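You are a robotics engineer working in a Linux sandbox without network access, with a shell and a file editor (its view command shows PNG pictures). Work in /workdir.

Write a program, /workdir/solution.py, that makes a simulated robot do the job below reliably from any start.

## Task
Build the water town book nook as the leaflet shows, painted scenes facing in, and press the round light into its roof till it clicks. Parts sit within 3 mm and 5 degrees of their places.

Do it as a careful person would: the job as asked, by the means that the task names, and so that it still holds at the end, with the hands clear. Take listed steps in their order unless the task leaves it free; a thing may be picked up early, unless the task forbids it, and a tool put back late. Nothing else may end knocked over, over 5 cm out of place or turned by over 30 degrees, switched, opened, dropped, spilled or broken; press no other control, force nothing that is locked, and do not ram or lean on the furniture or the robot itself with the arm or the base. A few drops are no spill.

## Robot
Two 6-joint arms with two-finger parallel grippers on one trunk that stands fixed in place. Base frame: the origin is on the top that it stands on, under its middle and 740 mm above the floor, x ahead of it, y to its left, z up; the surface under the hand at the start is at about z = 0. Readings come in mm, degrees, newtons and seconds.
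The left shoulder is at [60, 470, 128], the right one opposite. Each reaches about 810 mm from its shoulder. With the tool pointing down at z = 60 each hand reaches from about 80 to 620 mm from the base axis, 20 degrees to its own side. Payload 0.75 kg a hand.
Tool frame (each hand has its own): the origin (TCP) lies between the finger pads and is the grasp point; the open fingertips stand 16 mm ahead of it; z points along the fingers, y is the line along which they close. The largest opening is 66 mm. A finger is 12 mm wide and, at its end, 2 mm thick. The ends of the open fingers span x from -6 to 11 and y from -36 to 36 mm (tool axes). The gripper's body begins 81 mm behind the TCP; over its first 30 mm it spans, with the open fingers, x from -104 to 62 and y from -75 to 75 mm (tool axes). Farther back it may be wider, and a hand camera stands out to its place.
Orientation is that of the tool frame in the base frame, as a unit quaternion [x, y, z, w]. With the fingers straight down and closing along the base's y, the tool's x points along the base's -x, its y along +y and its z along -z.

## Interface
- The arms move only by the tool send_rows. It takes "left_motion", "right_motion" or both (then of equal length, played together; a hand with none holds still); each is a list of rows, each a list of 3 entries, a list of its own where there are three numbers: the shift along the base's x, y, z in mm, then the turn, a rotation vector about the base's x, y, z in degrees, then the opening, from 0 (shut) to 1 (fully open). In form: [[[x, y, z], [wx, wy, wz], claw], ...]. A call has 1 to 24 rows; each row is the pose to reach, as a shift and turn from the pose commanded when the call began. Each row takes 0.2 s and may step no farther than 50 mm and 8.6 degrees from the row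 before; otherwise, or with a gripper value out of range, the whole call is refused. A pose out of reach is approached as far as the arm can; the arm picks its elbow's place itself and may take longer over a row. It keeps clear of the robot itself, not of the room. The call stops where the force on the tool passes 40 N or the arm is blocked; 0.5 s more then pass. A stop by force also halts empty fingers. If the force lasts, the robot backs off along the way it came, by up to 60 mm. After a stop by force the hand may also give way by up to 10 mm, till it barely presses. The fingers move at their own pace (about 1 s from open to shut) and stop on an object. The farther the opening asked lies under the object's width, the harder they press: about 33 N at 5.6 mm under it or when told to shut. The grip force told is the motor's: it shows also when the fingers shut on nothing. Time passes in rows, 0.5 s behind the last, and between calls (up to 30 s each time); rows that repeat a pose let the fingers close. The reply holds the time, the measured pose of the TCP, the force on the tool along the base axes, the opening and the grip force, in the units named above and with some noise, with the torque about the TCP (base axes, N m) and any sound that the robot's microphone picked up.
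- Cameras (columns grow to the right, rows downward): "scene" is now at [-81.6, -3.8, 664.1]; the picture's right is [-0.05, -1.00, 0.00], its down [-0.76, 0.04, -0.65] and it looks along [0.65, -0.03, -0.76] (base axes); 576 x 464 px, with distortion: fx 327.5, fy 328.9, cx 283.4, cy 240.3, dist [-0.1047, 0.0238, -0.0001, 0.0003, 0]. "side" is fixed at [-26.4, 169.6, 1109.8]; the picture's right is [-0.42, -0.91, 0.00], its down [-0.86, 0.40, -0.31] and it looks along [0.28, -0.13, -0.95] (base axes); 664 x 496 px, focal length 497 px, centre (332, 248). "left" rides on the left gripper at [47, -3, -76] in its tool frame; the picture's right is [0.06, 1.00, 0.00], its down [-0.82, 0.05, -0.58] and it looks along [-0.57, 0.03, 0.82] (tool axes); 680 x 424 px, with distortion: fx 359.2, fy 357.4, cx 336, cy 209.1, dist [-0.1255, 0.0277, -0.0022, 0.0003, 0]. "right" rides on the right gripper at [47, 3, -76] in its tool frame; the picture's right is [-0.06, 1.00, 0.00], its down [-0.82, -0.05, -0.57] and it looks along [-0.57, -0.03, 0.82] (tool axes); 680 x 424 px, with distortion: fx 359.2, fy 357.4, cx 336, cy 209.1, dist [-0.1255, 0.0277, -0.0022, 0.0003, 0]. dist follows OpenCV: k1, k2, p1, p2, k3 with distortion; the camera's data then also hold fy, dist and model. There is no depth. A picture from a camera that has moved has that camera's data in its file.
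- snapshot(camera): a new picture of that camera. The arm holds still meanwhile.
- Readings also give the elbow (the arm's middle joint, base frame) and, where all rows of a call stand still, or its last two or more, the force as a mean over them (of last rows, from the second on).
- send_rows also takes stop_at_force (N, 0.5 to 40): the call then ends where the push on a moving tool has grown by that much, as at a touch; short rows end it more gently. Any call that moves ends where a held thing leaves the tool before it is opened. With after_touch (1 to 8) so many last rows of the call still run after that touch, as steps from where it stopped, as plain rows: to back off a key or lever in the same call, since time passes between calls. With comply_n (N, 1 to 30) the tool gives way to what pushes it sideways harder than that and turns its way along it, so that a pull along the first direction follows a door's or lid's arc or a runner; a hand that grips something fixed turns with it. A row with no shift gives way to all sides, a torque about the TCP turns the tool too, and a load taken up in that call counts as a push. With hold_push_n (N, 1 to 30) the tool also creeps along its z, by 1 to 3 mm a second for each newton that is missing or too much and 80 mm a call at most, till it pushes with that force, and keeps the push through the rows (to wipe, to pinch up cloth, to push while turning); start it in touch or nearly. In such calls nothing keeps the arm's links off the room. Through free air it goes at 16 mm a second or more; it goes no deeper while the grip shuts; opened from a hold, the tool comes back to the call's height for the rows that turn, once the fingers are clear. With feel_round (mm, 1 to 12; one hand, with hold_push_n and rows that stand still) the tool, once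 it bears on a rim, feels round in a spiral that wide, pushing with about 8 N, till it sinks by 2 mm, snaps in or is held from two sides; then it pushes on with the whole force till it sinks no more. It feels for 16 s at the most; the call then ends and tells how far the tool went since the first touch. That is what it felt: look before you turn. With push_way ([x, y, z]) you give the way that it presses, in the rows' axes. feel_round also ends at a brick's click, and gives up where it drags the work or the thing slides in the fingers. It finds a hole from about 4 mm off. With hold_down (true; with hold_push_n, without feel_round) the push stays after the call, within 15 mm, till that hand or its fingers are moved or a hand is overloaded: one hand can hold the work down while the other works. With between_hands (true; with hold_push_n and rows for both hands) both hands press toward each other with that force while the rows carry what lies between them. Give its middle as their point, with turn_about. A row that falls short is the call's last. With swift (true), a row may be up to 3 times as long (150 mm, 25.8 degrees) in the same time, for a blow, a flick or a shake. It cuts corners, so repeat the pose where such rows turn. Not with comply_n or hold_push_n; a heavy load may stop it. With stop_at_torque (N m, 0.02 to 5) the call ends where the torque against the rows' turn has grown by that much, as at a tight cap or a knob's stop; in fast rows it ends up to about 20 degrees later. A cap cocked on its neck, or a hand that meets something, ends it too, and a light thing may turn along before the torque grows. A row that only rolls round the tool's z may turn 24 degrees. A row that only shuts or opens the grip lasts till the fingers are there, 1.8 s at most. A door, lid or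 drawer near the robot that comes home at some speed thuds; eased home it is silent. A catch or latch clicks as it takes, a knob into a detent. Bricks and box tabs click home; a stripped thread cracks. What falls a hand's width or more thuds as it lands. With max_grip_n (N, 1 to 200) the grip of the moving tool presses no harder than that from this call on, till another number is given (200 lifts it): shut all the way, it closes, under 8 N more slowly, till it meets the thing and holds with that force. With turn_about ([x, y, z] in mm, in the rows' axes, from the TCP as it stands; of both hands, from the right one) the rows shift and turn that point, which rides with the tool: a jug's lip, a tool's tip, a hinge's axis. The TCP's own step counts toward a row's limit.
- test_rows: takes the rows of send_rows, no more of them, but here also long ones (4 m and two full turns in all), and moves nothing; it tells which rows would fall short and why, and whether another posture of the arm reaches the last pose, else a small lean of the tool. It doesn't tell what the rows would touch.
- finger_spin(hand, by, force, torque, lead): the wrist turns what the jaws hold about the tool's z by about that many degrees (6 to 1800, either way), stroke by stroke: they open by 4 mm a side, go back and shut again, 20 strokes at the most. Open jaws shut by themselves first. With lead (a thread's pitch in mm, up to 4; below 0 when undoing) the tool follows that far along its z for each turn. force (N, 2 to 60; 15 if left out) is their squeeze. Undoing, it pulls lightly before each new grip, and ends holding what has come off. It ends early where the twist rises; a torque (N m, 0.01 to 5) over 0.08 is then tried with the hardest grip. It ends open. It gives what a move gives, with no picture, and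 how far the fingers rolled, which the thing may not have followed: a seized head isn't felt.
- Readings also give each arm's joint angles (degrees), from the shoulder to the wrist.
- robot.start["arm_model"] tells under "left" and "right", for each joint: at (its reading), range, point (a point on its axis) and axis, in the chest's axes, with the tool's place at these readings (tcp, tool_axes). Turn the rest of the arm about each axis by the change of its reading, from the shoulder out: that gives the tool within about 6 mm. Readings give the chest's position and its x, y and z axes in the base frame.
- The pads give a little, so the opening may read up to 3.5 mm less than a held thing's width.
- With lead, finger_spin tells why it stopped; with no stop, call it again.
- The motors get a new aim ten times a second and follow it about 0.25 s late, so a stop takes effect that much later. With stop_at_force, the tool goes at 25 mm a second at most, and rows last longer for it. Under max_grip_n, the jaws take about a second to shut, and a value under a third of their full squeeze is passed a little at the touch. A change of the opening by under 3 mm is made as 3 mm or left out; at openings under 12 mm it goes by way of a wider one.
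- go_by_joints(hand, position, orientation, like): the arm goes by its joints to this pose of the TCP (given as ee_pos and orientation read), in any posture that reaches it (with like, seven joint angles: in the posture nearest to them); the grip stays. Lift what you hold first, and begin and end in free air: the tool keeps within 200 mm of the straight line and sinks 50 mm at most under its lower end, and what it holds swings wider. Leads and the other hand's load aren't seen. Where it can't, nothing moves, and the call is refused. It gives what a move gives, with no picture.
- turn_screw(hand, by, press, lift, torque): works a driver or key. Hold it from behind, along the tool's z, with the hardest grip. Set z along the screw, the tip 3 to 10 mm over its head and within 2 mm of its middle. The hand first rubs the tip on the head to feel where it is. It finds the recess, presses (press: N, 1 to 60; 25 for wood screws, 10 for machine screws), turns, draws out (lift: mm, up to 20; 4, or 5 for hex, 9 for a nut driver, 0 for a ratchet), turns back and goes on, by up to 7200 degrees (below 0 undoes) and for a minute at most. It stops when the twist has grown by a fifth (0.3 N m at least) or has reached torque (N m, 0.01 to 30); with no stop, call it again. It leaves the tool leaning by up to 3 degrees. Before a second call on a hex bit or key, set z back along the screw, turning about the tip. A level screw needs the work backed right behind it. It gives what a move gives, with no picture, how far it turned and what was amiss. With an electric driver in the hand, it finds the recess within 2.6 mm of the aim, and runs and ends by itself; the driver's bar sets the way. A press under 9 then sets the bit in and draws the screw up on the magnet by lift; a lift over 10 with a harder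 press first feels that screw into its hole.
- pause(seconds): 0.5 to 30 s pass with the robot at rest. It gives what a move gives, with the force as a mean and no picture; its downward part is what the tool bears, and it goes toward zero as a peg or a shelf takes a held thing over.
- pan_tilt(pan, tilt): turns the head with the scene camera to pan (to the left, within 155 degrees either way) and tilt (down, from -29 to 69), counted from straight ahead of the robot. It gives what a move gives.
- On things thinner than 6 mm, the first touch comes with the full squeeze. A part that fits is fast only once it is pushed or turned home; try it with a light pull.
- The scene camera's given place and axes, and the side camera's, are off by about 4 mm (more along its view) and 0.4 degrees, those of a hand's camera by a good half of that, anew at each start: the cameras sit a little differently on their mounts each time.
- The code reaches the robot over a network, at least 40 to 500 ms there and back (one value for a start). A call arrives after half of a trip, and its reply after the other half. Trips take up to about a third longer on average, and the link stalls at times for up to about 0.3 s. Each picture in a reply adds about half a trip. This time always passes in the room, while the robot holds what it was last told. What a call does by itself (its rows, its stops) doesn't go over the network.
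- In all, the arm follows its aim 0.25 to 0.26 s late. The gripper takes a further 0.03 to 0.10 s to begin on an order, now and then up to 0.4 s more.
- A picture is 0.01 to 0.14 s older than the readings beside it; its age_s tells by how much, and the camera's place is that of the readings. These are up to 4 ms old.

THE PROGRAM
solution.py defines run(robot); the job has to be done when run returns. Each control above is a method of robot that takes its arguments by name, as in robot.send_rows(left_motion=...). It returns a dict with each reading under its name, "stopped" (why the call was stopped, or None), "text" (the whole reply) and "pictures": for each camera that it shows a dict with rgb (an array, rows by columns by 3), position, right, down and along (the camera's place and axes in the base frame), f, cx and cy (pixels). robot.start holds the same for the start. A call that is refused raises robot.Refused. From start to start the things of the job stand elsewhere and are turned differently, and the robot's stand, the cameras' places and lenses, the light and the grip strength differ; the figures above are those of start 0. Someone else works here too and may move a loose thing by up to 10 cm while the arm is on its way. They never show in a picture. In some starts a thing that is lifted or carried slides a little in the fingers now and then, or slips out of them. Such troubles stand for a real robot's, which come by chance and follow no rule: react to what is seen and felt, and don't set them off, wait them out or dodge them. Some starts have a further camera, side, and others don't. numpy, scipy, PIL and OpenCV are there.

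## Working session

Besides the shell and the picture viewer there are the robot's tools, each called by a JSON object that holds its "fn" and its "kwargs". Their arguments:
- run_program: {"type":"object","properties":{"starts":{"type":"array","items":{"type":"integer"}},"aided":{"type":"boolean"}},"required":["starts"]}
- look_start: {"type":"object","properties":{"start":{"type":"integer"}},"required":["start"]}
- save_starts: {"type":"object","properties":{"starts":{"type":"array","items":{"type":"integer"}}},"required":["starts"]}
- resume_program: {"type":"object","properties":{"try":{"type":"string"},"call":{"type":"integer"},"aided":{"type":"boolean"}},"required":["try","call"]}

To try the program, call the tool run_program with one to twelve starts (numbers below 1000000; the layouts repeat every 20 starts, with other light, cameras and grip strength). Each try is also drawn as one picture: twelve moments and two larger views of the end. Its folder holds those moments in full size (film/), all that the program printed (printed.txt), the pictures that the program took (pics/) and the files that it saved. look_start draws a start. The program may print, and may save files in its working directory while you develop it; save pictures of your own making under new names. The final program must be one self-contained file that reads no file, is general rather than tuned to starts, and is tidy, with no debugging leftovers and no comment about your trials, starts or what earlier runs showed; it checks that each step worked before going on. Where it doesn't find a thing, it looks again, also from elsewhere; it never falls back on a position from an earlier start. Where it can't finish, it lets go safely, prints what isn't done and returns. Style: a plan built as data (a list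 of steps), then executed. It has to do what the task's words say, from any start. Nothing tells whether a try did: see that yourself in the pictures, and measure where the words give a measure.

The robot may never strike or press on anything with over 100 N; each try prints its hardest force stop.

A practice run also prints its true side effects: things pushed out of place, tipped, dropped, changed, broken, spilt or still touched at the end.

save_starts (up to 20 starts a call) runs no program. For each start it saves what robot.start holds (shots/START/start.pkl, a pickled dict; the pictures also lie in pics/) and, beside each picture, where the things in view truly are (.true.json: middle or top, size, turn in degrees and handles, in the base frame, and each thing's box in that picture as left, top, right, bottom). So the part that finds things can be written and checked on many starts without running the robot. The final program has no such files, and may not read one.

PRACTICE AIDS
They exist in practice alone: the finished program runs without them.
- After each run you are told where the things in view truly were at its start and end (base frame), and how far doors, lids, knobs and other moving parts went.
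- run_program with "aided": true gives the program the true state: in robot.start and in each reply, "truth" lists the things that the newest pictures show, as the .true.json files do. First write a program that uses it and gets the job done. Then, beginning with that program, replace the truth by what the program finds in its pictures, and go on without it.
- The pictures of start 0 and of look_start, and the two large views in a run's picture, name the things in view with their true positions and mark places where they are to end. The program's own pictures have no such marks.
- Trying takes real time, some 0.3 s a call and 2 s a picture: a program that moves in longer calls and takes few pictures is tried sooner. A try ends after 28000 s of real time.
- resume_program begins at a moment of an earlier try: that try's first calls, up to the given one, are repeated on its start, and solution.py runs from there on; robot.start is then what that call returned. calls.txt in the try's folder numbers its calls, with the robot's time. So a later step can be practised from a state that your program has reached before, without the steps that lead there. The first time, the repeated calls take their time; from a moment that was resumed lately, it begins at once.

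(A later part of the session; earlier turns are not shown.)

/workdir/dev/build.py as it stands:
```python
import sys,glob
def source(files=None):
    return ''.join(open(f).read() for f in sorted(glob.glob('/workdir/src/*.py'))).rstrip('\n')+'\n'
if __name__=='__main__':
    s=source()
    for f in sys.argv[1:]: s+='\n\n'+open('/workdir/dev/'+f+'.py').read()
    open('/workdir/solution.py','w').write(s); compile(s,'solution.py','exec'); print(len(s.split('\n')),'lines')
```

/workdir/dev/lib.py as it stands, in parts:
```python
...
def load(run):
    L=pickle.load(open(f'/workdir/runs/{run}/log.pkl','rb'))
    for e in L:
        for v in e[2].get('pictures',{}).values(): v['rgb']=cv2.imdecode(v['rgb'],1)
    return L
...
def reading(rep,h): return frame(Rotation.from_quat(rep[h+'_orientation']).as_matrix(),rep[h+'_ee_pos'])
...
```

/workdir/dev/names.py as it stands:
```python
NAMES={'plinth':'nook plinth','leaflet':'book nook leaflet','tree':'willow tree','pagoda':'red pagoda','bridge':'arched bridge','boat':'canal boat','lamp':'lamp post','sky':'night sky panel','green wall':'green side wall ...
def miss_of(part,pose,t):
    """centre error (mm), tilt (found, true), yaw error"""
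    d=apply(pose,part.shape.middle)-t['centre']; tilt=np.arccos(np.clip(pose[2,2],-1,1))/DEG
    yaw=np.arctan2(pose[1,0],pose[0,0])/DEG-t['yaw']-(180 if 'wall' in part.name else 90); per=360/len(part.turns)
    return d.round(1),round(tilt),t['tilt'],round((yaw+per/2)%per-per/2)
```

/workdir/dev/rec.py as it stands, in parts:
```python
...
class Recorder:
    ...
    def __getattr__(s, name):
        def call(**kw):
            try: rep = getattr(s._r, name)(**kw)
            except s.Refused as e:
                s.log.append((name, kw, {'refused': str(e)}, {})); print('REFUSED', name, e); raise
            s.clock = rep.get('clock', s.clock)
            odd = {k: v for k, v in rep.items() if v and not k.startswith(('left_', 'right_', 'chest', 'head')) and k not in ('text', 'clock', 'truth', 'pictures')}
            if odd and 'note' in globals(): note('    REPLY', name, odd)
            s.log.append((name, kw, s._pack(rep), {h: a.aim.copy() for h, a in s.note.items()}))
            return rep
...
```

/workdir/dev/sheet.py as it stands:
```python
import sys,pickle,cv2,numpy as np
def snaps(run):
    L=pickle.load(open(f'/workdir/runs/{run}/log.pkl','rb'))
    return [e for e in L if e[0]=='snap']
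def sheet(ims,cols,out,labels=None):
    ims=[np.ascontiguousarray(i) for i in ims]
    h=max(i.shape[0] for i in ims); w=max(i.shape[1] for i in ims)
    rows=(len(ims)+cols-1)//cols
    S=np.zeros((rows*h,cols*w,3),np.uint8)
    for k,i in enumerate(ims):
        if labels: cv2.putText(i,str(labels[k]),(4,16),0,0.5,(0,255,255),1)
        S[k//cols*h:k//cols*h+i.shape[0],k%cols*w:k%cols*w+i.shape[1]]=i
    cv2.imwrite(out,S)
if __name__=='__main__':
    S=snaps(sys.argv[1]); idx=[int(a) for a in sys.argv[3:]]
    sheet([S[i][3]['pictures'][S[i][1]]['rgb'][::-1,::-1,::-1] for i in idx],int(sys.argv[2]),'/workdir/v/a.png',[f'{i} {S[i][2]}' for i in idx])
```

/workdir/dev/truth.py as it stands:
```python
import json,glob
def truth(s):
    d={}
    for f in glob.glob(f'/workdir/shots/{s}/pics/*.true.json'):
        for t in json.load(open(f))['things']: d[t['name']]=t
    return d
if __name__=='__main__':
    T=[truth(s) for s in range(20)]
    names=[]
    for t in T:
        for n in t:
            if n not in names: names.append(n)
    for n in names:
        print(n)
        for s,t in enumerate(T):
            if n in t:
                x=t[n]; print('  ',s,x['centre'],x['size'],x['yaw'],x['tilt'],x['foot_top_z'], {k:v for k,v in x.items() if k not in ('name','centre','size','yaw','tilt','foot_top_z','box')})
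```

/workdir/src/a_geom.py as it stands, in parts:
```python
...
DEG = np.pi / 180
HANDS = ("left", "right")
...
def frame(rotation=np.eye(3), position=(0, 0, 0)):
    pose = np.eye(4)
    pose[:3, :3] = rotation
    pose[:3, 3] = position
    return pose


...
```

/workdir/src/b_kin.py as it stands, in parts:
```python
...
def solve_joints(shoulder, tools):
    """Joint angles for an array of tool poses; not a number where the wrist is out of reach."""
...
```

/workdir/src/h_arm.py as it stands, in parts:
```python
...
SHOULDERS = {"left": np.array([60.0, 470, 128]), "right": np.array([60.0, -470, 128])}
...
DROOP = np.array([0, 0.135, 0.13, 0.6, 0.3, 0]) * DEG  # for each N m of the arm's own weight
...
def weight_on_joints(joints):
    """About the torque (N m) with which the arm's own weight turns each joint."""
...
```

```bash
cd /workdir; cat runs/008_start3/trace.txt | cut -c1-170; cat runs/008_start4/trace.txt | cut -c1-170; cat runs/008_start19/trace.txt; ls runs/008_start3
```

```text
   2    4.7     REPLY send_rows {"left joints allow a turn about the tool's z of": [170.0, -170.0]}
   4    9.8     REPLY send_rows {"right joints allow a turn about the tool's z of": [170.0, -170.0]}
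   7   18.4     REPLY send_rows {"left joints allow a turn about the tool's z of": [210.0, -130.0]}
   9   24.7     REPLY send_rows {"left joints allow a turn about the tool's z of": [150.0, -190.0]}
  10   30.3     REPLY send_rows {"left joints allow a turn about the tool's z of": [70.0, -280.0]}
  11   32.5     REPLY send_rows {"left joints allow a turn about the tool's z of": [60.0, -280.0]}
  13   38.8     REPLY send_rows {"left joints allow a turn about the tool's z of": [180.0, -170.0]}
  14   41.8     REPLY send_rows {"left joints allow a turn about the tool's z of": [210.0, -130.0]}
  16   48.1     REPLY send_rows {"left joints allow a turn about the tool's z of": [290.0, -50.0]}
  17   50.5     REPLY send_rows {"left joints allow a turn about the tool's z of": [300.0, -40.0]}
  19   56.7     REPLY send_rows {"left joints allow a turn about the tool's z of": [200.0, -150.0]}
  20   62.4     REPLY send_rows {"left joints allow a turn about the tool's z of": [100.0, -240.0]}
  21   64.2     REPLY send_rows {"left joints allow a turn about the tool's z of": [100.0, -240.0]}
  23   68.1     REPLY send_rows {"left joints allow a turn about the tool's z of": [80.0, -260.0]}
  25   71.6     REPLY send_rows {"left joints allow a turn about the tool's z of": [60.0, -290.0]}
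  27   74.8     REPLY send_rows {"left joints allow a turn about the tool's z of": [40.0, -300.0]}
  29   79.9     REPLY send_rows {"left joints allow a turn about the tool's z of": [110.0, -240.0]}
  31   86.1     REPLY send_rows {"left joints allow a turn about the tool's z of": [170.0, -170.0]}
  32   90.9     REPLY send_rows {"right joints allow a turn about the tool's z of": [110.0, -230.0]}
  34   97.5     REPLY send_rows {"right joints allow a turn about the tool's z of": [210.0, -130.0]}
  35  102.3     REPLY send_rows {"right joints allow a turn about the tool's z of": [280.0, -60.0]}
  37  108.6     REPLY send_rows {"right joints allow a turn about the tool's z of": [160.0, -180.0]}
  38  110.8     REPLY send_rows {"right joints allow a turn about the tool's z of": [150.0, -190.0]}
  40  117.1     REPLY send_rows {"right joints allow a turn about the tool's z of": [210.0, -140.0]}
  41  121.3     REPLY send_rows {"right joints allow a turn about the tool's z of": [240.0, -110.0]}
  43  124.6     REPLY send_rows {"right joints allow a turn about the tool's z of": [230.0, -110.0]}
  45  129.3     REPLY send_rows {"right joints allow a turn about the tool's z of": [260.0, -90.0]}
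  47  134.9     REPLY send_rows {"right joints allow a turn about the tool's z of": [200.0, -140.0]}
  49  138.6     REPLY send_rows {"right joints allow a turn about the tool's z of": [170.0, -170.0]}
  51  142.4     REPLY send_rows {"right joints allow a turn about the tool's z of": [210.0, -130.0]}
  53  148.5     REPLY send_rows {"right joints allow a turn about the tool's z of": [170.0, -170.0]}
  54  149.5     REPLY send_rows {"right joints allow a turn about the tool's z of": [170.0, -170.0]}
  55  149.5 found 19 views; missing []
  55  149.5   take
  55  149.5   come_to
  55  149.5 move tree left cost 5.5 lean 70 final
  55  184.3     REPLY send_rows {"left joints allow a turn about the tool's z of": [170.0, -170.0]}
  57  184.3   locate o1 True 0.69 [-4.6 -2.8 -0.3] [-0.8  2.7  1.4]
  57  187.2     REPLY send_rows {"left joints allow a turn about the tool's z of": [170.0, -170.0]}
  60  188.5   locate o2 True 0.7 [1.4 0.1 0.2] [-0.4 -0.9 61.8]
  60  191.6     REPLY send_rows {"left joints allow a turn about the tool's z of": [170.0, -170.0]}
  61  191.6     steer l [ -0.3   4.5 -15.3] [ 0.4 -1.8 -0.3] -> [ 0.2 -0.1  1.1] [ 0.7 -0.6 -0.4] F [ 1.  -0.6  2.2] 
  61  193.4     REPLY send_rows {"left joints allow a turn about the tool's z of": [170.0, -170.0]}
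  62  193.4     steer l [ 0.4  3.4 -6.1] [ 0.7 -0.6 -0.4] -> [-0.6 -0.6  0.2] [0.  0.1 0.2] F [-0.7  0.3  2.9] 
  62  194.8     REPLY send_rows {"left joints allow a turn about the tool's z of": [170.0, -170.0]}
  63  194.8     steer l [-0.6 -0.6  0.2] [0.  0.1 0.2] -> [-0.1 -0.5  0.7] [ 0.1 -0.  -0. ] F [ 0.4 -0.5  1.5] 
  63  196.2     REPLY send_rows {"left joints allow a turn about the tool's z of": [170.0, -170.0]}
  64  196.2     steer l [-0.1 -0.5  0.7] [ 0.1 -0.  -0. ] -> [0.7 0.2 0.8] [-0.3  0.3  0.4] F [ 1.6 -0.9  2.4] 
  64  197.7     REPLY send_rows {"left joints allow a turn about the tool's z of": [170.0, -170.0]}
  65  197.7     steer l [0.7 0.2 0.8] [-0.3  0.3  0.4] -> [ 0.7 -0.1  0.5] [-0.5  0.5  0.3] F [-0.3  0.6  0.8] 
  65  199.5     REPLY send_rows {"left joints allow a turn about the tool's z of": [170.0, -170.0]}
  66  199.5     open l 0 -> 34.2
  66  200.9     REPLY send_rows {"left joints allow a turn about the tool's z of": [170.0, -170.0]}
  67  203.3     REPLY send_rows {"left joints allow a turn about the tool's z of": [170.0, -170.0]}
  68  203.3   insert
  68  209.1     REPLY send_rows {"left joints allow a turn about the tool's z of": [260.0, -80.0]}
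  69  211.7     REPLY send_rows {"left joints allow a turn about the tool's z of": [280.0, -60.0]}
  70  213.1     REPLY send_rows {"right joints allow a turn about the tool's z of": [170.0, -170.0]}
  71  213.1     open r 66 -> 65.9
  71  219.3     REPLY send_rows {"right joints allow a turn about the tool's z of": [70.0, -270.0]}
  72  220.9     REPLY send_rows {"right joints allow a turn about the tool's z of": [70.0, -270.0]}
  73  220.9   helper doubts [0.63 0.84 1.06] 70
  76  222.2   study o3 [0.49 0.79] tip off [-0.3 -0.9 30.1] [-0.6  1.   1. ] slip [-0.4 -0.5  2.1] [-0.9  1.2 -0.7] cam [0.9, 1.6]
  76  225.0     REPLY send_rows {"left joints allow a turn about the tool's z of": [280.0, -60.0]}
  77  225.0     steer l [ 0.3  0.9 -8.1] [ 0.6 -1.  -1. ] -> [-1.5 -0.5 -0.1] [ 0.  -0.2  0. ] F [ 1.1 -2.4  1.9] 
  77  226.4     REPLY send_rows {"left joints allow a turn about the tool's z of": [280.0, -60.0]}
  78  226.4     steer l [-1.5 -0.5 -0.1] [ 0.  -0.2  0. ] -> [-0.  -0.1  0.4] [-0.  -0.2  0.1] F [ 0.7 -1.8  2.4] 
  78  227.8     REPLY send_rows {"left joints allow a turn about the tool's z of": [280.0, -60.0]}
  79  227.8     steer l [-0.  -0.1 -3.6] [-0.  -0.2  0.1] -> [-0.2  0.1 -0.6] [ 0.5  0.1 -0.2] F [ 0.7 -0.1  1.9] 
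  82  229.1   study o4 [0.47 0.8 ] tip off [ 0.4 -0.2 19.4] [-0.5 -0.3  1.4] slip [ 0.2  0.1 -0.9] [-1.3 -0.3 -0.4] cam [1.4, 1.6]
  82  231.6     REPLY send_rows {"left joints allow a turn about the tool's z of": [280.0, -60.0]}
  83  231.6     steer l [-0.4  0.2 -3.4] [ 0.5  0.3 -1.4] -> [ 0.2 -0.   1. ] [-0.7  0.  -0.5] F [ 0.7 -3.1  0.9] 
  83  233.1     REPLY send_rows {"left joints allow a turn about the tool's z of": [280.0, -60.0]}
  84  233.1     steer l [ 0.2 -0.   1. ] [-0.7  0.  -0.5] -> [ 0.5 -0.   1.3] [-0.6  0.2 -0.7] F [ 1.  -1.2  0.4] 
  84  234.5     REPLY send_rows {"left joints allow a turn about the tool's z of": [280.0, -60.0]}
  85  234.5     steer l [ 0.5 -0.   1.3] [-0.6  0.2 -0.7] -> [-0.8 -0.2 -0.3] [-0.4  0.7 -0.9] F [0.1 0.7 1.8] 
  85  235.9     REPLY send_rows {"left joints allow a turn about the tool's z of": [280.0, -60.0]}
  86  235.9     steer l [-0.8 -0.2 -0.3] [-0.4  0.7 -0.9] -> [-0.5 -0.4  0.2] [-0.7  0.7 -0.7] F [-0.5  3.1  2.4] 
  86  237.3     REPLY send_rows {"left joints allow a turn about the tool's z of": [280.0, -60.0]}
  87  237.3     steer l [-0.5 -0.4  0.2] [-0.7  0.7 -0.7] -> [0.8 0.4 1.4] [-0.8  0.6 -0.5] F [0.5 1.  0.4] 
  87  238.8     REPLY send_rows {"left joints allow a turn about the tool's z of": [280.0, -60.0]}
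  88  238.8     steer l [0.8 0.4 1.4] [-0.8  0.6 -0.5] -> [ 0.8 -0.2  1.4] [-0.9  0.6 -0.6] F [0.1 1.2 0.5] 
  88  240.2     REPLY send_rows {"left joints allow a turn about the tool's z of": [280.0, -60.0]}
  89  240.2     steer l [ 0.8 -0.2 -5.6] [-0.9  0.6 -0.6] -> [-0.3  0.9 -0.9] [-0.3  0.9 -0. ] F [ 0.8 -3.5  0.6] 
  89  241.6     REPLY send_rows {"left joints allow a turn about the tool's z of": [280.0, -60.0]}
  90  241.6     steer l [-0.3  0.9 -0.9] [-0.3  0.9 -0. ] -> [-0.   0.5  0. ] [-0.1  0.9 -0.1] F [ 1.6 -3.1  1.2] 
  90  243.3     REPLY send_rows {"left joints allow a turn about the tool's z of": [280.0, -60.0]}
  91  243.3     steer l [-0.   0.5 -9. ] [-0.1  0.9 -0.1] -> [-0.4  0.5 -5.8] [ 0.4  1.1 -0.3] F [-0.7  1.4  4.2] 
  91  244.7     REPLY send_rows {"left joints allow a turn about the tool's z of": [280.0, -60.0]}
  92  244.7     steer l [-0.4  0.5 -5.8] [ 0.4  1.1 -0.3] -> [-0.8  0.3 -5.6] [-0.1  1.4 -0.2] F [-1.2  4.2  6.2] 
  92  246.9     REPLY send_rows {"left joints allow a turn about the tool's z of": [280.0, -60.0]}
  93  246.9     bear 15 moved [ 0.8  0.  -3.1] [ 2.7 -0.5  1.7] [0.3 0.  0.5] F [-3.3  1.8 19.4] w 34.2 
  93  249.2     REPLY send_rows {"left joints allow a turn about the tool's z of": [280.0, -60.0]}
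  94  249.2     bear 0 moved [ 0.2 -0.2 -0.4] [ 0.3 -0.2  0.3] [ 0. -0. -0.] F [-0.1  2.2  2.9] w 34.2 
  94  249.2   let_go
  94  250.8     REPLY send_rows {"left joints allow a turn about the tool's z of": [280.0, -60.0]}
  95  250.8     open l 41 -> 41.0
  95  253.6     REPLY send_rows {"left joints allow a turn about the tool's z of": [280.0, -60.0]}
  99  254.9   study o5 [0.58 0.77] tip off [0.4 1.  0.5] [ 2.3 -1.  -1.9] slip [-1.3  1.5 -1.6] [ 1.8  0.3 -1.7] cam [0.4, 1.7]
  99  254.9 CHECK tree True [0.4 1.  0.5] [ 2.3 -1.  -1.9]
  99  254.9   take
  99  254.9   come_to
  99  261.7     REPLY send_rows {"left joints allow a turn about the tool's z of": [170.0, -170.0]}
 100  263.5     REPLY send_rows {"left joints allow a turn about the tool's z of": [170.0, -170.0]}
 101  269.1     REPLY send_rows {"right joints allow a turn about the tool's z of": [170.0, -170.0]}
 102  270.7     REPLY send_rows {"right joints allow a turn about the tool's z of": [170.0, -170.0]}
 103  270.7 move pagoda left cost 2.6 lean 20 final
 103  275.6     REPLY send_rows {"left joints allow a turn about the tool's z of": [200.0, -140.0]}
 105  275.6   locate o6 True 0.73 [ 0.6 -0.3 -4.2] [ 1.6 -0.3  0.2]
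 105  278.1     REPLY send_rows {"left joints allow a turn about the tool's z of": [200.0, -150.0]}
 108  279.4   locate o7 True 0.7 [-0.1 -0.2  0.7] [-0.4  0.   0. ]
 108  282.1     REPLY send_rows {"left joints allow a turn about the tool's z of": [200.0, -140.0]}
 109  282.1     steer l [  2.1  -3.2 -14.3] [ 0.1 -0.2  0.1] -> [0.2 0.1 1.3] [-0.2 -0.7 -0.2] F [-5.2  6.1 -0.5] 
 109  284.0     REPLY send_rows {"left joints allow a turn about the tool's z of": [200.0, -140.0]}
 110  284.0     steer l [ 2.5 -1.  -6.3] [-0.2 -0.7 -0.2] -> [-0.4 -0.3 -2. ] [-0.5 -0.1 -0. ] F [-5.1  6.4  0. ] 
 110  285.4     REPLY send_rows {"left joints allow a turn about the tool's z of": [200.0, -140.0]}
 111  285.4     steer l [-0.4 -0.3 -2. ] [-0.5 -0.1 -0. ] -> [0.1 0.7 0.4] [-0.4 -0.5 -0.2] F [-4.8  7.6 -0.2] 
 111  286.8     REPLY send_rows {"left joints allow a turn about the tool's z of": [200.0, -140.0]}
 112  286.8     steer l [0.1 0.7 0.4] [-0.4 -0.5 -0.2] -> [-0.1 -1.  -0.1] [-0.8 -0.5  0.1] F [-4.9  6.8 -0.8] 
 112  288.2     REPLY send_rows {"left joints allow a turn about the tool's z of": [200.0, -140.0]}
 113  288.2     steer l [-0.1 -1.  -0.1] [-0.8 -0.5  0.1] -> [-0.2 -0.   0.5] [-0.8 -0.6 -0.1] F [-4.2  5.9 -0.7] 
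 113  290.1     REPLY send_rows {"left joints allow a turn about the tool's z of": [200.0, -140.0]}
 114  290.1     open l 0 -> 22.7
 114  291.5     REPLY send_rows {"left joints allow a turn about the tool's z of": [200.0, -140.0]}
 115  293.9     REPLY send_rows {"left joints allow a turn about the tool's z of": [200.0, -150.0]}
 116  293.9   insert
 116  299.6     REPLY send_rows {"left joints allow a turn about the tool's z of": [150.0, -200.0]}
 117  302.2     REPLY send_rows {"left joints allow a turn about the tool's z of": [140.0, -200.0]}
 118  303.7     REPLY send_rows {"right joints allow a turn about the tool's z of": [170.0, -170.0]}
 119  303.7     open r 66 -> 65.9
 119  309.9     REPLY send_rows {"right joints allow a turn about the tool's z of": [110.0, -230.0]}
 120  312.9     REPLY send_rows {"right joints allow a turn about the tool's z of": [110.0, -230.0]}
 121  312.9   helper doubts [0.32 0.36 0.39] 70
 124  314.2   study o8 [0.69 0.9 ] tip off [ 1.7 -0.2 35.1] [-2.2 -0.3  0.3] slip [ 0.8 -0.1 -2.5] [ 0.4 -1.3  0.1] cam [1.8, 2.5]
 124  317.2     REPLY send_rows {"left joints allow a turn about the tool's z of": [140.0, -200.0]}
 125  317.2     steer l [ -1.7   0.2 -13.1] [ 2.2  0.3 -0.3] -> [ 1.6 -2.7  0.4] [ 0.4 -1.2  0.5] F [-8.3 11.6 -3.4] 
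 125  318.9     REPLY send_rows {"left joints allow a turn about the tool's z of": [140.0, -200.0]}
 126  318.9     steer l [ 1.6 -2.7  0.4] [ 0.4 -1.2  0.5] -> [-0.9  1.5 -3.5] [ 0.9 -0.9  0.6] F [ 1.5 -1.3  2.6] 
 126  320.3     REPLY send_rows {"left joints allow a turn about the tool's z of": [140.0, -200.0]}
 127  320.3     steer l [-0.9  1.5 -3.5] [ 0.9 -0.9  0.6] -> [ 0.8 -0.7  6.2] [ 0.3 -1.5  0. ] F [ 3.2 -4.8  1.7] 
 127  321.9     REPLY send_rows {"left joints allow a turn about the tool's z of": [140.0, -200.0]}
 128  321.9     steer l [ 0.8 -0.7  6.2] [ 0.3 -1.5  0. ] -> [-0.9 -0.1 -5.2] [ 0.6 -1.   0.3] F [-1.1  3.3  0.4] 
 128  323.4     REPLY send_rows {"left joints allow a turn about the tool's z of": [140.0, -200.0]}
 129  323.4     steer l [-0.9 -0.1 -5.2] [ 0.6 -1.   0.3] -> [ 0.2 -0.1  1.2] [ 0.3 -1.5  0.3] F [-4.4  6.3 -0.2] 
 129  324.9     REPLY send_rows {"left joints allow a turn about the tool's z of": [140.0, -200.0]}
 130  324.9     steer l [ 0.2 -0.1 -2.8] [ 0.3 -1.5  0.3] -> [ 0.7 -1.1  3. ] [ 0.  -1.6  0.3] F [ 1.7 -4.9  1.8] 
 130  326.3     REPLY send_rows {"left joints allow a turn about the tool's z of": [140.0, -200.0]}
 131  326.3     steer l [ 0.7 -1.1  3. ] [ 0.  -1.6  0.3] -> [-1.6  2.2 -6.7] [ 0.9 -0.9  0.6] F [0.  0.2 2.4] 
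 131  327.9     REPLY send_rows {"left joints allow a turn about the tool's z of": [140.0, -200.0]}
 132  327.9     steer l [-1.6  2.2 -6.7] [ 0.9 -0.9  0.6] -> [ 1.3 -1.   6.5] [-0.1 -1.9  0.5] F [0.  0.3 0.4] 
 132  329.6     REPLY send_rows {"left joints allow a turn about the tool's z of": [140.0, -200.0]}
 133  329.6     steer l [ 1.3 -1.   6.5] [-0.1 -1.9  0.5] -> [-0.4 -0.2  0.4] [ 0.1 -1.6 -0.1] F [ 2.  -2.7  1.1] 
 133  331.0     REPLY send_rows {"left joints allow a turn about the tool's z of": [140.0, -200.0]}
 134  331.0     steer l [-0.4 -0.2  0.4] [ 0.1 -1.6 -0.1] -> [ 0.6 -1.3  6.2] [-0.5 -1.9  0.4] F [ 3.3 -4.6  0.2] 
 134  332.6     REPLY send_rows {"left joints allow a turn about the tool's z of": [140.0, -200.0]}
 135  332.6     steer l [ 0.6 -1.3  6.2] [-0.5 -1.9  0.4] -> [-0.2 -0.3  0.9] [-0.1 -1.5  0.2] F [ 2.8 -5.2 -0.2] 
 138  333.9   study o9 [0.65 0.88] tip off [ 0.6 -0.3 17.4] [-0.6  1.4 -0.1] slip [-1.3  0.1  0.4] [ 0.  -0.5  0.2] cam [2.1, 2.3]
< truncated lines 159-192 >
... 0.5 -1.9  3. ] [-1.  -0.1 -0.3] -> [ 0.2 -0.8 13.2] [-1.2 -0.2  0.2] F [ 5.  -6.2 -1.2] 
 155  363.5     REPLY send_rows {"left joints allow a turn about the tool's z of": [140.0, -200.0]}
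 156  363.5     steer l [ 0.2 -0.8 13.2] [-1.2 -0.2  0.2] -> [ 1.9 -1.4 -7.7] [-0.3  0.  -0. ] F [-2.2  4.2 -0.4] 
 156  365.1     REPLY send_rows {"left joints allow a turn about the tool's z of": [140.0, -200.0]}
 157  365.1     steer l [ 1.9 -1.4 -7.7] [-0.3  0.  -0. ] -> [-0.3  1.5 -1.7] [-0.1  0.2 -0. ] F [ 1.  -1.8  0.6] 
 157  366.6     REPLY send_rows {"left joints allow a turn about the tool's z of": [140.0, -200.0]}
 158  366.6     steer l [-0.3  1.5 -1.7] [-0.1  0.2 -0. ] -> [-0.1 -1.2 -0.3] [-0.8  0.2  0.1] F [-3.2  6.2  0.3] 
 161  367.9   study o10 [0.65 0.88] tip off [ 1.9 -1.7 18.6] [ 0.4 -0.6  0. ] slip [-1.7 -0.2  0.8] [-0.1  0.   0.3] cam [0.9, 2.8]
 161  370.4     REPLY send_rows {"left joints allow a turn about the tool's z of": [140.0, -200.0]}
 162  370.4     steer l [-1.9  1.7 -2.6] [-0.4  0.6 -0. ] -> [ 0.8 -0.4  0.6] [-1.  -0.  -0.1] F [-3.6  4.4 -0.7] 
 162  371.8     REPLY send_rows {"left joints allow a turn about the tool's z of": [140.0, -200.0]}
 163  371.8     steer l [ 0.8 -0.4  0.6] [-1.  -0.  -0.1] -> [ -4.7   6.2 -10.9] [ 0.8  1.3 -0.5] F [1.  0.3 1.4] 
 163  373.9     REPLY send_rows {"left joints allow a turn about the tool's z of": [140.0, -200.0]}
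 164  373.9     steer l [ -4.7   6.2 -10.9] [ 0.8  1.3 -0.5] -> [ 1.3 -2.7 14.3] [-2.1 -0.7 -0.1] F [ 3.5 -5.4 -2. ] 
 164  375.7     REPLY send_rows {"left joints allow a turn about the tool's z of": [140.0, -200.0]}
 165  375.7     steer l [ 1.3 -2.7 14.3] [-2.1 -0.7 -0.1] -> [ 3.5 -5.6 -1.1] [-1.9 -0.7  0.5] F [-1.2  1.3  1.1] 
 165  377.5     REPLY send_rows {"left joints allow a turn about the tool's z of": [140.0, -200.0]}
   2    3.6     REPLY send_rows {"left joints allow a turn about the tool's z of": [170.0, -170.0]}
   4    9.6     REPLY send_rows {"right joints allow a turn about the tool's z of": [170.0, -170.0]}
   7   17.6     REPLY send_rows {"left joints allow a turn about the tool's z of": [220.0, -120.0]}
   9   23.6     REPLY send_rows {"left joints allow a turn about the tool's z of": [150.0, -190.0]}
  10   29.0     REPLY send_rows {"left joints allow a turn about the tool's z of": [70.0, -270.0]}
  11   30.7     REPLY send_rows {"left joints allow a turn about the tool's z of": [60.0, -280.0]}
  13   36.6     REPLY send_rows {"left joints allow a turn about the tool's z of": [200.0, -140.0]}
  14   39.0     REPLY send_rows {"left joints allow a turn about the tool's z of": [220.0, -120.0]}
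  16   44.9     REPLY send_rows {"left joints allow a turn about the tool's z of": [110.0, -230.0]}
  17   47.8     REPLY send_rows {"left joints allow a turn about the tool's z of": [100.0, -240.0]}
  19   51.4     REPLY send_rows {"left joints allow a turn about the tool's z of": [80.0, -270.0]}
  21   55.3     REPLY send_rows {"left joints allow a turn about the tool's z of": [80.0, -260.0]}
  23   58.4     REPLY send_rows {"left joints allow a turn about the tool's z of": [60.0, -280.0]}
  25   61.6     REPLY send_rows {"left joints allow a turn about the tool's z of": [70.0, -280.0]}
  27   65.1     REPLY send_rows {"left joints allow a turn about the tool's z of": [110.0, -230.0]}
  29   70.9     REPLY send_rows {"left joints allow a turn about the tool's z of": [170.0, -170.0]}
  30   75.5     REPLY send_rows {"right joints allow a turn about the tool's z of": [100.0, -240.0]}
  32   81.5     REPLY send_rows {"right joints allow a turn about the tool's z of": [200.0, -140.0]}
  33   86.3     REPLY send_rows {"right joints allow a turn about the tool's z of": [270.0, -70.0]}
  35   90.4     REPLY send_rows {"right joints allow a turn about the tool's z of": [270.0, -80.0]}
  37   96.3     REPLY send_rows {"right joints allow a turn about the tool's z of": [130.0, -210.0]}
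  38   98.8     REPLY send_rows {"right joints allow a turn about the tool's z of": [110.0, -230.0]}
  40  104.6     REPLY send_rows {"right joints allow a turn about the tool's z of": [190.0, -150.0]}
  41  108.2     REPLY send_rows {"right joints allow a turn about the tool's z of": [230.0, -120.0]}
  43  112.9     REPLY send_rows {"right joints allow a turn about the tool's z of": [210.0, -130.0]}
  45  115.9     REPLY send_rows {"right joints allow a turn about the tool's z of": [210.0, -130.0]}
  47  118.8     REPLY send_rows {"right joints allow a turn about the tool's z of": [240.0, -100.0]}
  49  122.4     REPLY send_rows {"right joints allow a turn about the tool's z of": [210.0, -140.0]}
  51  128.1     REPLY send_rows {"right joints allow a turn about the tool's z of": [170.0, -170.0]}
  52  129.0     REPLY send_rows {"right joints allow a turn about the tool's z of": [170.0, -170.0]}
  53  160.0     REPLY send_rows {"left joints allow a turn about the tool's z of": [140.0, -200.0]}
  55  165.9     REPLY send_rows {"left joints allow a turn about the tool's z of": [260.0, -80.0]}
  56  168.0     REPLY send_rows {"left joints allow a turn about the tool's z of": [270.0, -70.0]}
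  58  176.2     REPLY send_rows {"left joints allow a turn about the tool's z of": [310.0, -30.0]}
  60  182.1     REPLY send_rows {"left joints allow a turn about the tool's z of": [210.0, -130.0]}
  61  187.7     REPLY send_rows {"left joints allow a turn about the tool's z of": [90.0, -250.0]}
  62  192.8     REPLY send_rows {"left joints allow a turn about the tool's z of": [10.0, -330.0]}
  64  192.8 found 23 views; missing []
  64  192.8   take
  64  192.8   come_to
  64  199.9     REPLY send_rows {"left joints allow a turn about the tool's z of": [110.0, -230.0]}
  65  204.1     REPLY send_rows {"left joints allow a turn about the tool's z of": [170.0, -170.0]}
  66  204.1 move tree left cost 4.4 lean 60 final
  66  210.5     REPLY send_rows {"left joints allow a turn about the tool's z of": [260.0, -80.0]}
  67  212.2     REPLY send_rows {"left joints allow a turn about the tool's z of": [260.0, -80.0]}
  69  212.2   locate o1 True 0.75 [-1.2  1.   0.9] [ 1.  -0.9 29.4]
  69  214.8     REPLY send_rows {"left joints allow a turn about the tool's z of": [260.0, -80.0]}
  72  216.0   locate o2 True 0.78 [ 0.3 -0.1 -0.1] [-0.1 -0.1 29.2]
  72  218.6     REPLY send_rows {"left joints allow a turn about the tool's z of": [260.0, -80.0]}
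  73  218.6     steer l [ -0.8  -6.  -14.4] [-0.1 -0.3  0.2] -> [-1.2 -0.6 -2.4] [-0.1 -0.5  0.4] F [-6.1  3.1  0.9] 
  73  219.9     REPLY send_rows {"left joints allow a turn about the tool's z of": [260.0, -80.0]}
  74  219.9     steer l [-1.2 -0.6 -2.4] [-0.1 -0.5  0.4] -> [ 0.4 -0.  -0.1] [-0.2 -0.9  0.3] F [-7.   2.4  1.3] 
  74  221.6     REPLY send_rows {"left joints allow a turn about the tool's z of": [260.0, -80.0]}
  75  221.6     steer l [ 0.6 -3.8 -7.1] [-0.2 -0.9  0.3] -> [-1.5  0.5 -2.9] [-0.2 -0.2  0.1] F [ 0.4 -0.2  2.6] 
  75  223.0     REPLY send_rows {"left joints allow a turn about the tool's z of": [260.0, -80.0]}
  76  223.0     steer l [-1.5  0.5 -2.9] [-0.2 -0.2  0.1] -> [2.3 0.7 3.5] [-0.6 -1.3  0.6] F [-8.1  2.   0.8] 
  76  224.5     REPLY send_rows {"left joints allow a turn about the tool's z of": [260.0, -80.0]}
  77  224.5     steer l [2.3 0.7 3.5] [-0.6 -1.3  0.6] -> [1.  0.8 1.8] [-0.7 -1.   0.7] F [-12.2   3.6   0.5] 
  77  225.7     REPLY send_rows {"left joints allow a turn about the tool's z of": [260.0, -80.0]}
  78  225.7     steer l [1.  0.8 1.8] [-0.7 -1.   0.7] -> [ 0.3 -0.9  2.4] [-1.2 -1.2  0.4] F [-5.7  1.1  0.1] 
  78  227.4     REPLY send_rows {"left joints allow a turn about the tool's z of": [260.0, -80.0]}
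  79  227.4     open l 0 -> 33.9
  79  228.7     REPLY send_rows {"left joints allow a turn about the tool's z of": [260.0, -80.0]}
  80  230.9     REPLY send_rows {"left joints allow a turn about the tool's z of": [260.0, -80.0]}
  81  230.9   insert
  81  236.6     REPLY send_rows {"left joints allow a turn about the tool's z of": [270.0, -70.0]}
  82  241.0     REPLY send_rows {"left joints allow a turn about the tool's z of": [290.0, -50.0]}
  83  242.3     REPLY send_rows {"right joints allow a turn about the tool's z of": [170.0, -170.0]}
  84  242.3     open r 66 -> 66.1
  84  248.0     REPLY send_rows {"right joints allow a turn about the tool's z of": [260.0, -90.0]}
  85  251.2     REPLY send_rows {"right joints allow a turn about the tool's z of": [260.0, -80.0]}
  86  251.2   helper doubts [0.74 0.85 1.1 ] 15
  89  252.4   study o3 [0.4  0.79] tip off [-1.8 -1.4 24.5] [-1.5  2.3 -2.4] slip [0.8 0.5 2.3] [1.6 2.7 1.2] cam [2.8, 2.1]
  89  252.4 TROUBLE in insert the cameras do not make out the held tree
   2    4.0     REPLY send_rows {"left joints allow a turn about the tool's z of": [170.0, -170.0]}
   4    9.5     REPLY send_rows {"right joints allow a turn about the tool's z of": [170.0, -170.0]}
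   7   17.5     REPLY send_rows {"left joints allow a turn about the tool's z of": [210.0, -130.0]}
   9   23.4     REPLY send_rows {"left joints allow a turn about the tool's z of": [140.0, -200.0]}
  10   28.8     REPLY send_rows {"left joints allow a turn about the tool's z of": [60.0, -280.0]}
  11   30.1     REPLY send_rows {"left joints allow a turn about the tool's z of": [60.0, -280.0]}
  13   35.9     REPLY send_rows {"left joints allow a turn about the tool's z of": [180.0, -160.0]}
  14   38.7     REPLY send_rows {"left joints allow a turn about the tool's z of": [210.0, -130.0]}
  16   44.6     REPLY send_rows {"left joints allow a turn about the tool's z of": [110.0, -240.0]}
  17   49.8     REPLY send_rows {"left joints allow a turn about the tool's z of": [20.0, -320.0]}
  19   55.0     REPLY send_rows {"left joints allow a turn about the tool's z of": [110.0, -240.0]}
  21   58.6     REPLY send_rows {"left joints allow a turn about the tool's z of": [80.0, -260.0]}
  23   61.7     REPLY send_rows {"left joints allow a turn about the tool's z of": [60.0, -280.0]}
  25   64.8     REPLY send_rows {"left joints allow a turn about the tool's z of": [60.0, -280.0]}
  27   68.3     REPLY send_rows {"left joints allow a turn about the tool's z of": [110.0, -230.0]}
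  29   74.0     REPLY send_rows {"left joints allow a turn about the tool's z of": [170.0, -170.0]}
  30   78.6     REPLY send_rows {"right joints allow a turn about the tool's z of": [110.0, -230.0]}
  32   84.5     REPLY send_rows {"right joints allow a turn about the tool's z of": [210.0, -130.0]}
  33   89.2     REPLY send_rows {"right joints allow a turn about the tool's z of": [280.0, -60.0]}
  35   95.0     REPLY send_rows {"right joints allow a turn about the tool's z of": [160.0, -180.0]}
  36   97.1     REPLY send_rows {"right joints allow a turn about the tool's z of": [150.0, -200.0]}
  38  102.9     REPLY send_rows {"right joints allow a turn about the tool's z of": [200.0, -140.0]}
  39  107.0     REPLY send_rows {"right joints allow a turn about the tool's z of": [240.0, -110.0]}
  41  111.0     REPLY send_rows {"right joints allow a turn about the tool's z of": [290.0, -50.0]}
  43  116.8     REPLY send_rows {"right joints allow a turn about the tool's z of": [270.0, -70.0]}
  44  119.9     REPLY send_rows {"right joints allow a turn about the tool's z of": [250.0, -90.0]}
  46  125.0     REPLY send_rows {"right joints allow a turn about the tool's z of": [200.0, -140.0]}
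  48  128.3     REPLY send_rows {"right joints allow a turn about the tool's z of": [170.0, -170.0]}
  50  131.6     REPLY send_rows {"right joints allow a turn about the tool's z of": [210.0, -130.0]}
  52  137.2     REPLY send_rows {"right joints allow a turn about the tool's z of": [170.0, -170.0]}
  53  138.1     REPLY send_rows {"right joints allow a turn about the tool's z of": [170.0, -170.0]}
  54  173.3     REPLY send_rows {"left joints allow a turn about the tool's z of": [120.0, -220.0]}
  56  178.8     REPLY send_rows {"left joints allow a turn about the tool's z of": [170.0, -170.0]}
  57  183.3     REPLY send_rows {"right joints allow a turn about the tool's z of": [240.0, -100.0]}
  59  194.7     REPLY send_rows {"right joints allow a turn about the tool's z of": [170.0, -170.0]}
  60  199.4     REPLY send_rows {"left joints allow a turn about the tool's z of": [70.0, -270.0]}
  62  205.2     REPLY send_rows {"left joints allow a turn about the tool's z of": [20.0, -320.0]}
  63  206.4     REPLY send_rows {"left joints allow a turn about the tool's z of": [20.0, -320.0]}
  65  218.1     REPLY send_rows {"left joints allow a turn about the tool's z of": [60.0, -290.0]}
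  67  223.9     REPLY send_rows {"left joints allow a turn about the tool's z of": [220.0, -120.0]}
  68  226.1     REPLY send_rows {"left joints allow a turn about the tool's z of": [230.0, -110.0]}
  70  239.0     REPLY send_rows {"left joints allow a turn about the tool's z of": [120.0, -220.0]}
  72  244.1     REPLY send_rows {"left joints allow a turn about the tool's z of": [170.0, -170.0]}
  73  249.0     REPLY send_rows {"right joints allow a turn about the tool's z of": [260.0, -80.0]}
  75  262.6     REPLY send_rows {"right joints allow a turn about the tool's z of": [170.0, -170.0]}
  76  267.5     REPLY send_rows {"left joints allow a turn about the tool's z of": [90.0, -250.0]}
  78  272.6     REPLY send_rows {"left joints allow a turn about the tool's z of": [170.0, -170.0]}
  79  278.1     REPLY send_rows {"right joints allow a turn about the tool's z of": [50.0, -290.0]}
  80  281.4     REPLY send_rows {"right joints allow a turn about the tool's z of": [10.0, -340.0]}
  82  296.7     REPLY send_rows {"right joints allow a turn about the tool's z of": [120.0, -220.0]}
  83  299.9     REPLY send_rows {"right joints allow a turn about the tool's z of": [170.0, -170.0]}
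  84  305.4     REPLY send_rows {"left joints allow a turn about the tool's z of": [60.0, -280.0]}
  85  307.9     REPLY send_rows {"left joints allow a turn about the tool's z of": [40.0, -300.0]}
  87  313.6     REPLY send_rows {"left joints allow a turn about the tool's z of": [150.0, -190.0]}
  88  316.0     REPLY send_rows {"left joints allow a turn about the tool's z of": [170.0, -170.0]}
  89  321.5     REPLY send_rows {"right joints allow a turn about the tool's z of": [260.0, -80.0]}
  90  325.6     REPLY send_rows {"right joints allow a turn about the tool's z of": [310.0, -30.0]}
  92  325.6 found 31 views; missing ['red wall']
  92  325.6   take
  92  325.6   come_to
  92  341.7     REPLY send_rows {"right joints allow a turn about the tool's z of": [220.0, -120.0]}
  93  345.8     REPLY send_rows {"right joints allow a turn about the tool's z of": [170.0, -170.0]}
  94  345.8 TROUBLE in plan_move no hand can take the tree where it lies
calls.txt
film
film.png
log.pkl
o001.jpg
o002.jpg
o003.jpg
o004.jpg
o005.jpg
o006.jpg
o007.jpg
o008.jpg
o009.jpg
o010.jpg
pics
printed.txt
solution.py
state_pagoda.pkl
state_tree.pkl
trace.txt
```

```bash
cd /workdir && sed -i "s/if v and not k.startswith(('left_', 'right_', 'chest', 'head'))/if v and not k.startswith(('left', 'right', 'chest', 'head'))/" dev/rec.py && cat > dev/j1.py <<'E'
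exec(open('/workdir/dev/lib.py').read())
L=load(sys.argv[1]); h=sys.argv[2]; a,b=int(sys.argv[3]),int(sys.argv[4]); pa=pq=None
for k in range(a,b):
    n,kw,rep,aims=L[k]
    if h+'_ee_pos' not in rep: continue
    A=aims[h]
    if h+'_motion' in kw:
        d,w,c=kw[h+'_motion'][-1]; A=frame(Rotation.from_rotvec(w,degrees=True).as_matrix()@A[:3,:3],A[:3,3]+d)
    qa=solve_joints(SHOULDERS[h],A)/DEG; q=solve_joints(SHOULDERS[h],reading(rep,h))/DEG
    if pa is not None: print(k,n[:4],'daim',qa-pa,'dq',q-pq,'aim-q',qa-q+(DROOP*weight_on_joints(q*DEG))/DEG)
    else: print(q)
    pa,pq=qa,q
E
python dev/j1.py 008_start3 left 116 136 | sed 's/  */ /g'
```

```text
[-59.75 36.17 30.23 -0.21 86.73 24.54]
117 send daim [ 2.67 14.39 -0.63 -7.08 -2.04 8.24] dq [ 2.66 14.1 -0.47 -6.92 -2.78 8.28] aim-q [ 0.21 1.51 -1.67 -0.13 1.21 0.33]
118 send daim [ 0. 0. 0. -0. 0. 0.] dq [ 0.01 -0.06 0.19 -0.01 -0.13 0.03] aim-q [ 0.2 1.57 -1.86 -0.13 1.34 0.3 ]
119 send daim [0. 0. 0. 0. 0. 0.] dq [ 0.02 0.16 -0.1 0.06 0.19 0.01] aim-q [ 0.18 1.42 -1.76 -0.19 1.15 0.3 ]
120 send daim [0. 0. 0. 0. 0. 0.] dq [ 0. 0.02 0.08 -0. -0.1 0.02] aim-q [ 0.18 1.39 -1.84 -0.18 1.24 0.28]
121 paus daim [0. 0. 0. 0. 0. 0.] dq [ 0. -0.02 0.08 -0. -0.06 0.01] aim-q [ 0.18 1.41 -1.91 -0.18 1.3 0.27]
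124 send daim [ 0. 3.74 -4.97 -0.23 3.38 0. ] dq [ 0.04 3.46 -4.44 -0.32 3.42 0.23] aim-q [ 0.14 1.71 -2.45 -0.09 1.25 0.04]
125 send daim [ 0. 0.78 -1.51 -0. 0.27 -0.83] dq [ 0.02 2.5 -5.54 -0.09 2.4 -0.43] aim-q [ 0.13 -0.01 1.58 0. -0.88 -0.36]
126 send daim [ 0. 0.3 0. 0.28 0.25 -0.32] dq [ 0.01 -0.98 3.7 -0.02 -1.92 -0.18] aim-q [ 0.11 1.27 -2.12 0.3 1.29 -0.51]
127 send daim [ 0. 0. -1.14 0.06 0.68 0. ] dq [-0.01 1.67 -5.46 0.22 3.23 -0.27] aim-q [ 0.12 -0.4 2.19 0.13 -1.27 -0.23]
128 send daim [ 0. 0.54 -0.12 -0.35 0. -0.05] dq [ 0.02 0.58 0.04 -0.23 -0.08 -0.05] aim-q [ 0.1 -0.43 2.03 0.01 -1.18 -0.24]
129 send daim [-0. 0.37 -0.22 0. -0. 0.7 ] dq [-0.01 -1.42 3.9 0.04 -2.2 0.46] aim-q [ 0.11 1.36 -2.08 -0.03 1.01 0. ]
130 send daim [-0. 0. -0.53 -0. 0.14 -0. ] dq [ 0.01 1.18 -4.06 -0.03 1.82 -0.06] aim-q [ 0.11 0.18 1.45 0. -0.66 0.06]
131 send daim [ 0. 0.58 0. 0. 0.36 -0.7 ] dq [ 0.02 -0.53 3.43 -0.16 -1.51 0.13] aim-q [ 0.08 1.29 -1.97 0.17 1.2 -0.77]
132 send daim [ 0. 0. -1.19 0.35 0.6 -0.25] dq [-0.01 0.9 -2.92 0.27 1.54 -0.78] aim-q [ 0.09 0.39 -0.25 0.24 0.25 -0.24]
133 send daim [ 0. 0. -0.07 -0.32 0.07 0.85] dq [-0. 1.17 -1.28 -0.08 0.83 0.33] aim-q [ 0.09 -0.77 0.95 0. -0.52 0.28]
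134 send daim [ 0. 0. -1.14 -0.02 0.53 -0.71] dq [-0.05 -0.45 -0.08 0.16 -0.05 -0.23] aim-q [ 0.15 -0.32 -0.11 -0.18 0.07 -0.21]
135 paus daim [ 0. -0. 0. 0. -0. 0.] dq [ 0.01 0.14 -0.3 -0. 0.16 -0.01] aim-q [ 0.14 -0.46 0.2 -0.17 -0.09 -0.2 ]
```

```bash
cd /workdir && cat > dev/j2.py <<'E'
exec(open('/workdir/dev/lib.py').read())
R=[]
for run in sys.argv[1:]:
  L=pickle.load(open(f'/workdir/runs/{run}/log.pkl','rb'))
  for n,kw,rep,aims in L:
    for h in HANDS:
      if n=='send_rows' and h+'_motion' in kw and 'stopped' in rep:
        A=aims[h]; d,w,c=kw[h+'_motion'][-1]; A=frame(Rotation.from_rotvec(w,degrees=True).as_matrix()@A[:3,:3],A[:3,3]+d)
        if np.abs(np.array(kw[h+'_motion'][-2][0])-d).max()>.01: continue
        qa=solve_joints(SHOULDERS[h],A)/DEG; q=solve_joints(SHOULDERS[h],reading(rep,h))/DEG
        R.append(np.r_[q[2],qa-q+(DROOP*weight_on_joints(q*DEG))/DEG])
R=np.array(R); R=R[np.isfinite(R).all(1)]
for lo,hi in zip((10,25,32,40,50,60,75,90,110),(25,32,40,50,60,75,90,110,170)):
    m=(R[:,0]>=lo)&(R[:,0]<hi)
    if m.any(): print(lo,hi,m.sum(),'elbow',np.percentile(R[m,3],[0,10,50,90,100]),'sh',np.percentile(R[m,2],[0,10,50,90,100]),'w',np.percentile(R[m,5],[0,10,50,90,100]))
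E
python dev/j2.py 007_start{0,1,2,3,4,5} 008_start{3,4,19} | sed 's/  */ /g';  python dev/j1.py 008_start4 left 66 79 | sed 's/  */ /g';python dev/j1.py 008_start3 left 76 91 | sed 's/  */ /g'
```

```text
[-12.76 45.26 47.05 -28.37 79.81 -92.39]
67 send daim [ 0. 0.6 6.58 -0.57 -6.29 3.47] dq [-0.08 0.34 7.39 -0.53 -7.02 3.47] aim-q [-0.19 0.65 0.07 -0.12 0.15 0.36]
69 send daim [-1.36 2.5 -1.27 0.38 -2.26 1.16] dq [-1.39 2.48 -0.75 0.31 -2.19 1.33] aim-q [-0.15 0.68 -0.46 -0.06 0.08 0.19]
70 paus daim [ 0. 0. -0. 0. 0. -0.] dq [-0.02 0.04 -0.07 0.07 -0.04 0.05] aim-q [-0.13 0.65 -0.39 -0.13 0.13 0.14]
72 send daim [-0.65 1.45 0. 0. -1.11 0.04] dq [-0.48 1.44 -0.37 -0.24 -0.89 0.23] aim-q [-0.29 0.66 -0.02 0.1 -0.09 -0.05]
73 send daim [-0.12 0.21 0. 0.15 0.27 -0.7 ] dq [-0.11 0.07 0.26 0.05 -0.01 -0.3 ] aim-q [-0.31 0.79 -0.28 0.2 0.18 -0.45]
74 send daim [-0.4 0.72 -0. 0. -1.16 0.67] dq [-0.44 0.49 -0.1 0.08 -1.25 -0.07] aim-q [-0.27 1.03 -0.18 0.12 0.27 0.29]
75 send daim [-0. 0.26 0. 0.07 0.47 0.12] dq [-0.12 0.59 -0. 0.12 0.67 0.06] aim-q [-0.15 0.69 -0.18 0.06 0.06 0.34]
76 send daim [ 0. 0. -0.78 0.49 0.33 -0.93] dq [-0.01 0.05 -0.47 0.17 0.17 -0.04] aim-q [-0.14 0.65 -0.5 0.39 0.22 -0.55]
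77 send daim [-0. 0. -0.43 0.39 0.26 -0.46] dq [ 0. 0.13 -0.32 0.67 0.2 -0.64] aim-q [-0.14 0.52 -0.61 0.11 0.28 -0.36]
78 send daim [ 0. -0. 0. 0. 0. -0.] dq [-0. -0.07 -0.13 -0.05 0.09 -0.06] aim-q [-0.13 0.59 -0.49 0.15 0.19 -0.31]
[ -78.17 49.1 61.18 74.69 86.88 -109.82]
77 send daim [-0.21 0.07 0. 0.11 0.37 -0.17] dq [-0.17 0.03 0.04 -0.02 0.07 -0.03] aim-q [-0.29 0.55 0.29 0.21 0.14 -0.61]
78 send daim [ 0. 0.38 0. 0. -0. -0.57] dq [-0.01 0.24 0.19 0.07 -0.01 -1.11] aim-q [-0.28 0.69 0.1 0.14 0.15 -0.08]
79 paus daim [0. 0. 0. 0. 0. 0.] dq [-0. -0.05 0.1 -0.05 -0.09 0.05] aim-q [-0.28 0.74 -0. 0.19 0.24 -0.13]
82 send daim [ 0. 0. 0.6 0.1 -0.89 1.06] dq [-0.06 0.21 0.49 0.23 -0.65 0.76] aim-q [-0.22 0.52 0.1 0.06 -0. 0.17]
83 send daim [-0.05 0. -0. 0.2 0.34 -0.84] dq [-0.07 0.13 -0.09 0.06 0.23 -0.26] aim-q [-0.2 0.4 0.19 0.2 0.11 -0.41]
84 send daim [ 0. 0. -0. 0.25 0.06 -0.12] dq [ 0.03 0.04 -0.1 0.38 0.25 -0.36] aim-q [-0.23 0.36 0.29 0.07 -0.08 -0.17]
85 send daim [-0.05 0. -0. -0.33 -0.26 0.79] dq [-0.03 -0.02 0.17 0.08 -0.11 0.18] aim-q [-0.25 0.38 0.11 -0.34 -0.23 0.43]
86 send daim [-0.06 0. 0. -0.01 -0.04 0. ] dq [-0.14 0.12 -0.03 -0.04 -0.05 0.07] aim-q [-0.16 0.26 0.14 -0.31 -0.21 0.36]
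87 send daim [ 0. 0. 0. 0.48 0.38 -0.78] dq [-0.01 0.01 0.04 0.04 0.12 0.01] aim-q [-0.16 0.25 0.1 0.13 0.05 -0.42]
88 send daim [ 0. 0. 1.33 0.53 -1.05 -1.78] dq [ 0.06 -0.04 1.13 0.49 -1.04 -1.56] aim-q [-0.21 0.29 0.29 0.18 0.04 -0.64]
89 send daim [ 0. 0. 0.12 -0.34 0.24 -0.09] dq [-0.02 -0.06 0.29 0. -0.06 -0.39] aim-q [-0.19 0.34 0.13 -0.16 0.34 -0.35]
90 send daim [ 0. 0.94 0. 0. -0.25 -0.75] dq [ 0.01 0.23 0.27 0.13 -0.09 -1.08] aim-q [-0.2 1.05 -0.15 -0.29 0.18 -0.02]Traceback (most recent call last):
  File "/workdir/dev/j2.py", line 9, in <module>
    if np.abs(np.array(kw[h+'_motion'][-2][0])-d).max()>.01: continue
                       ~~~~~~~~~~~~~~~^^^^
IndexError: list index out of range
```

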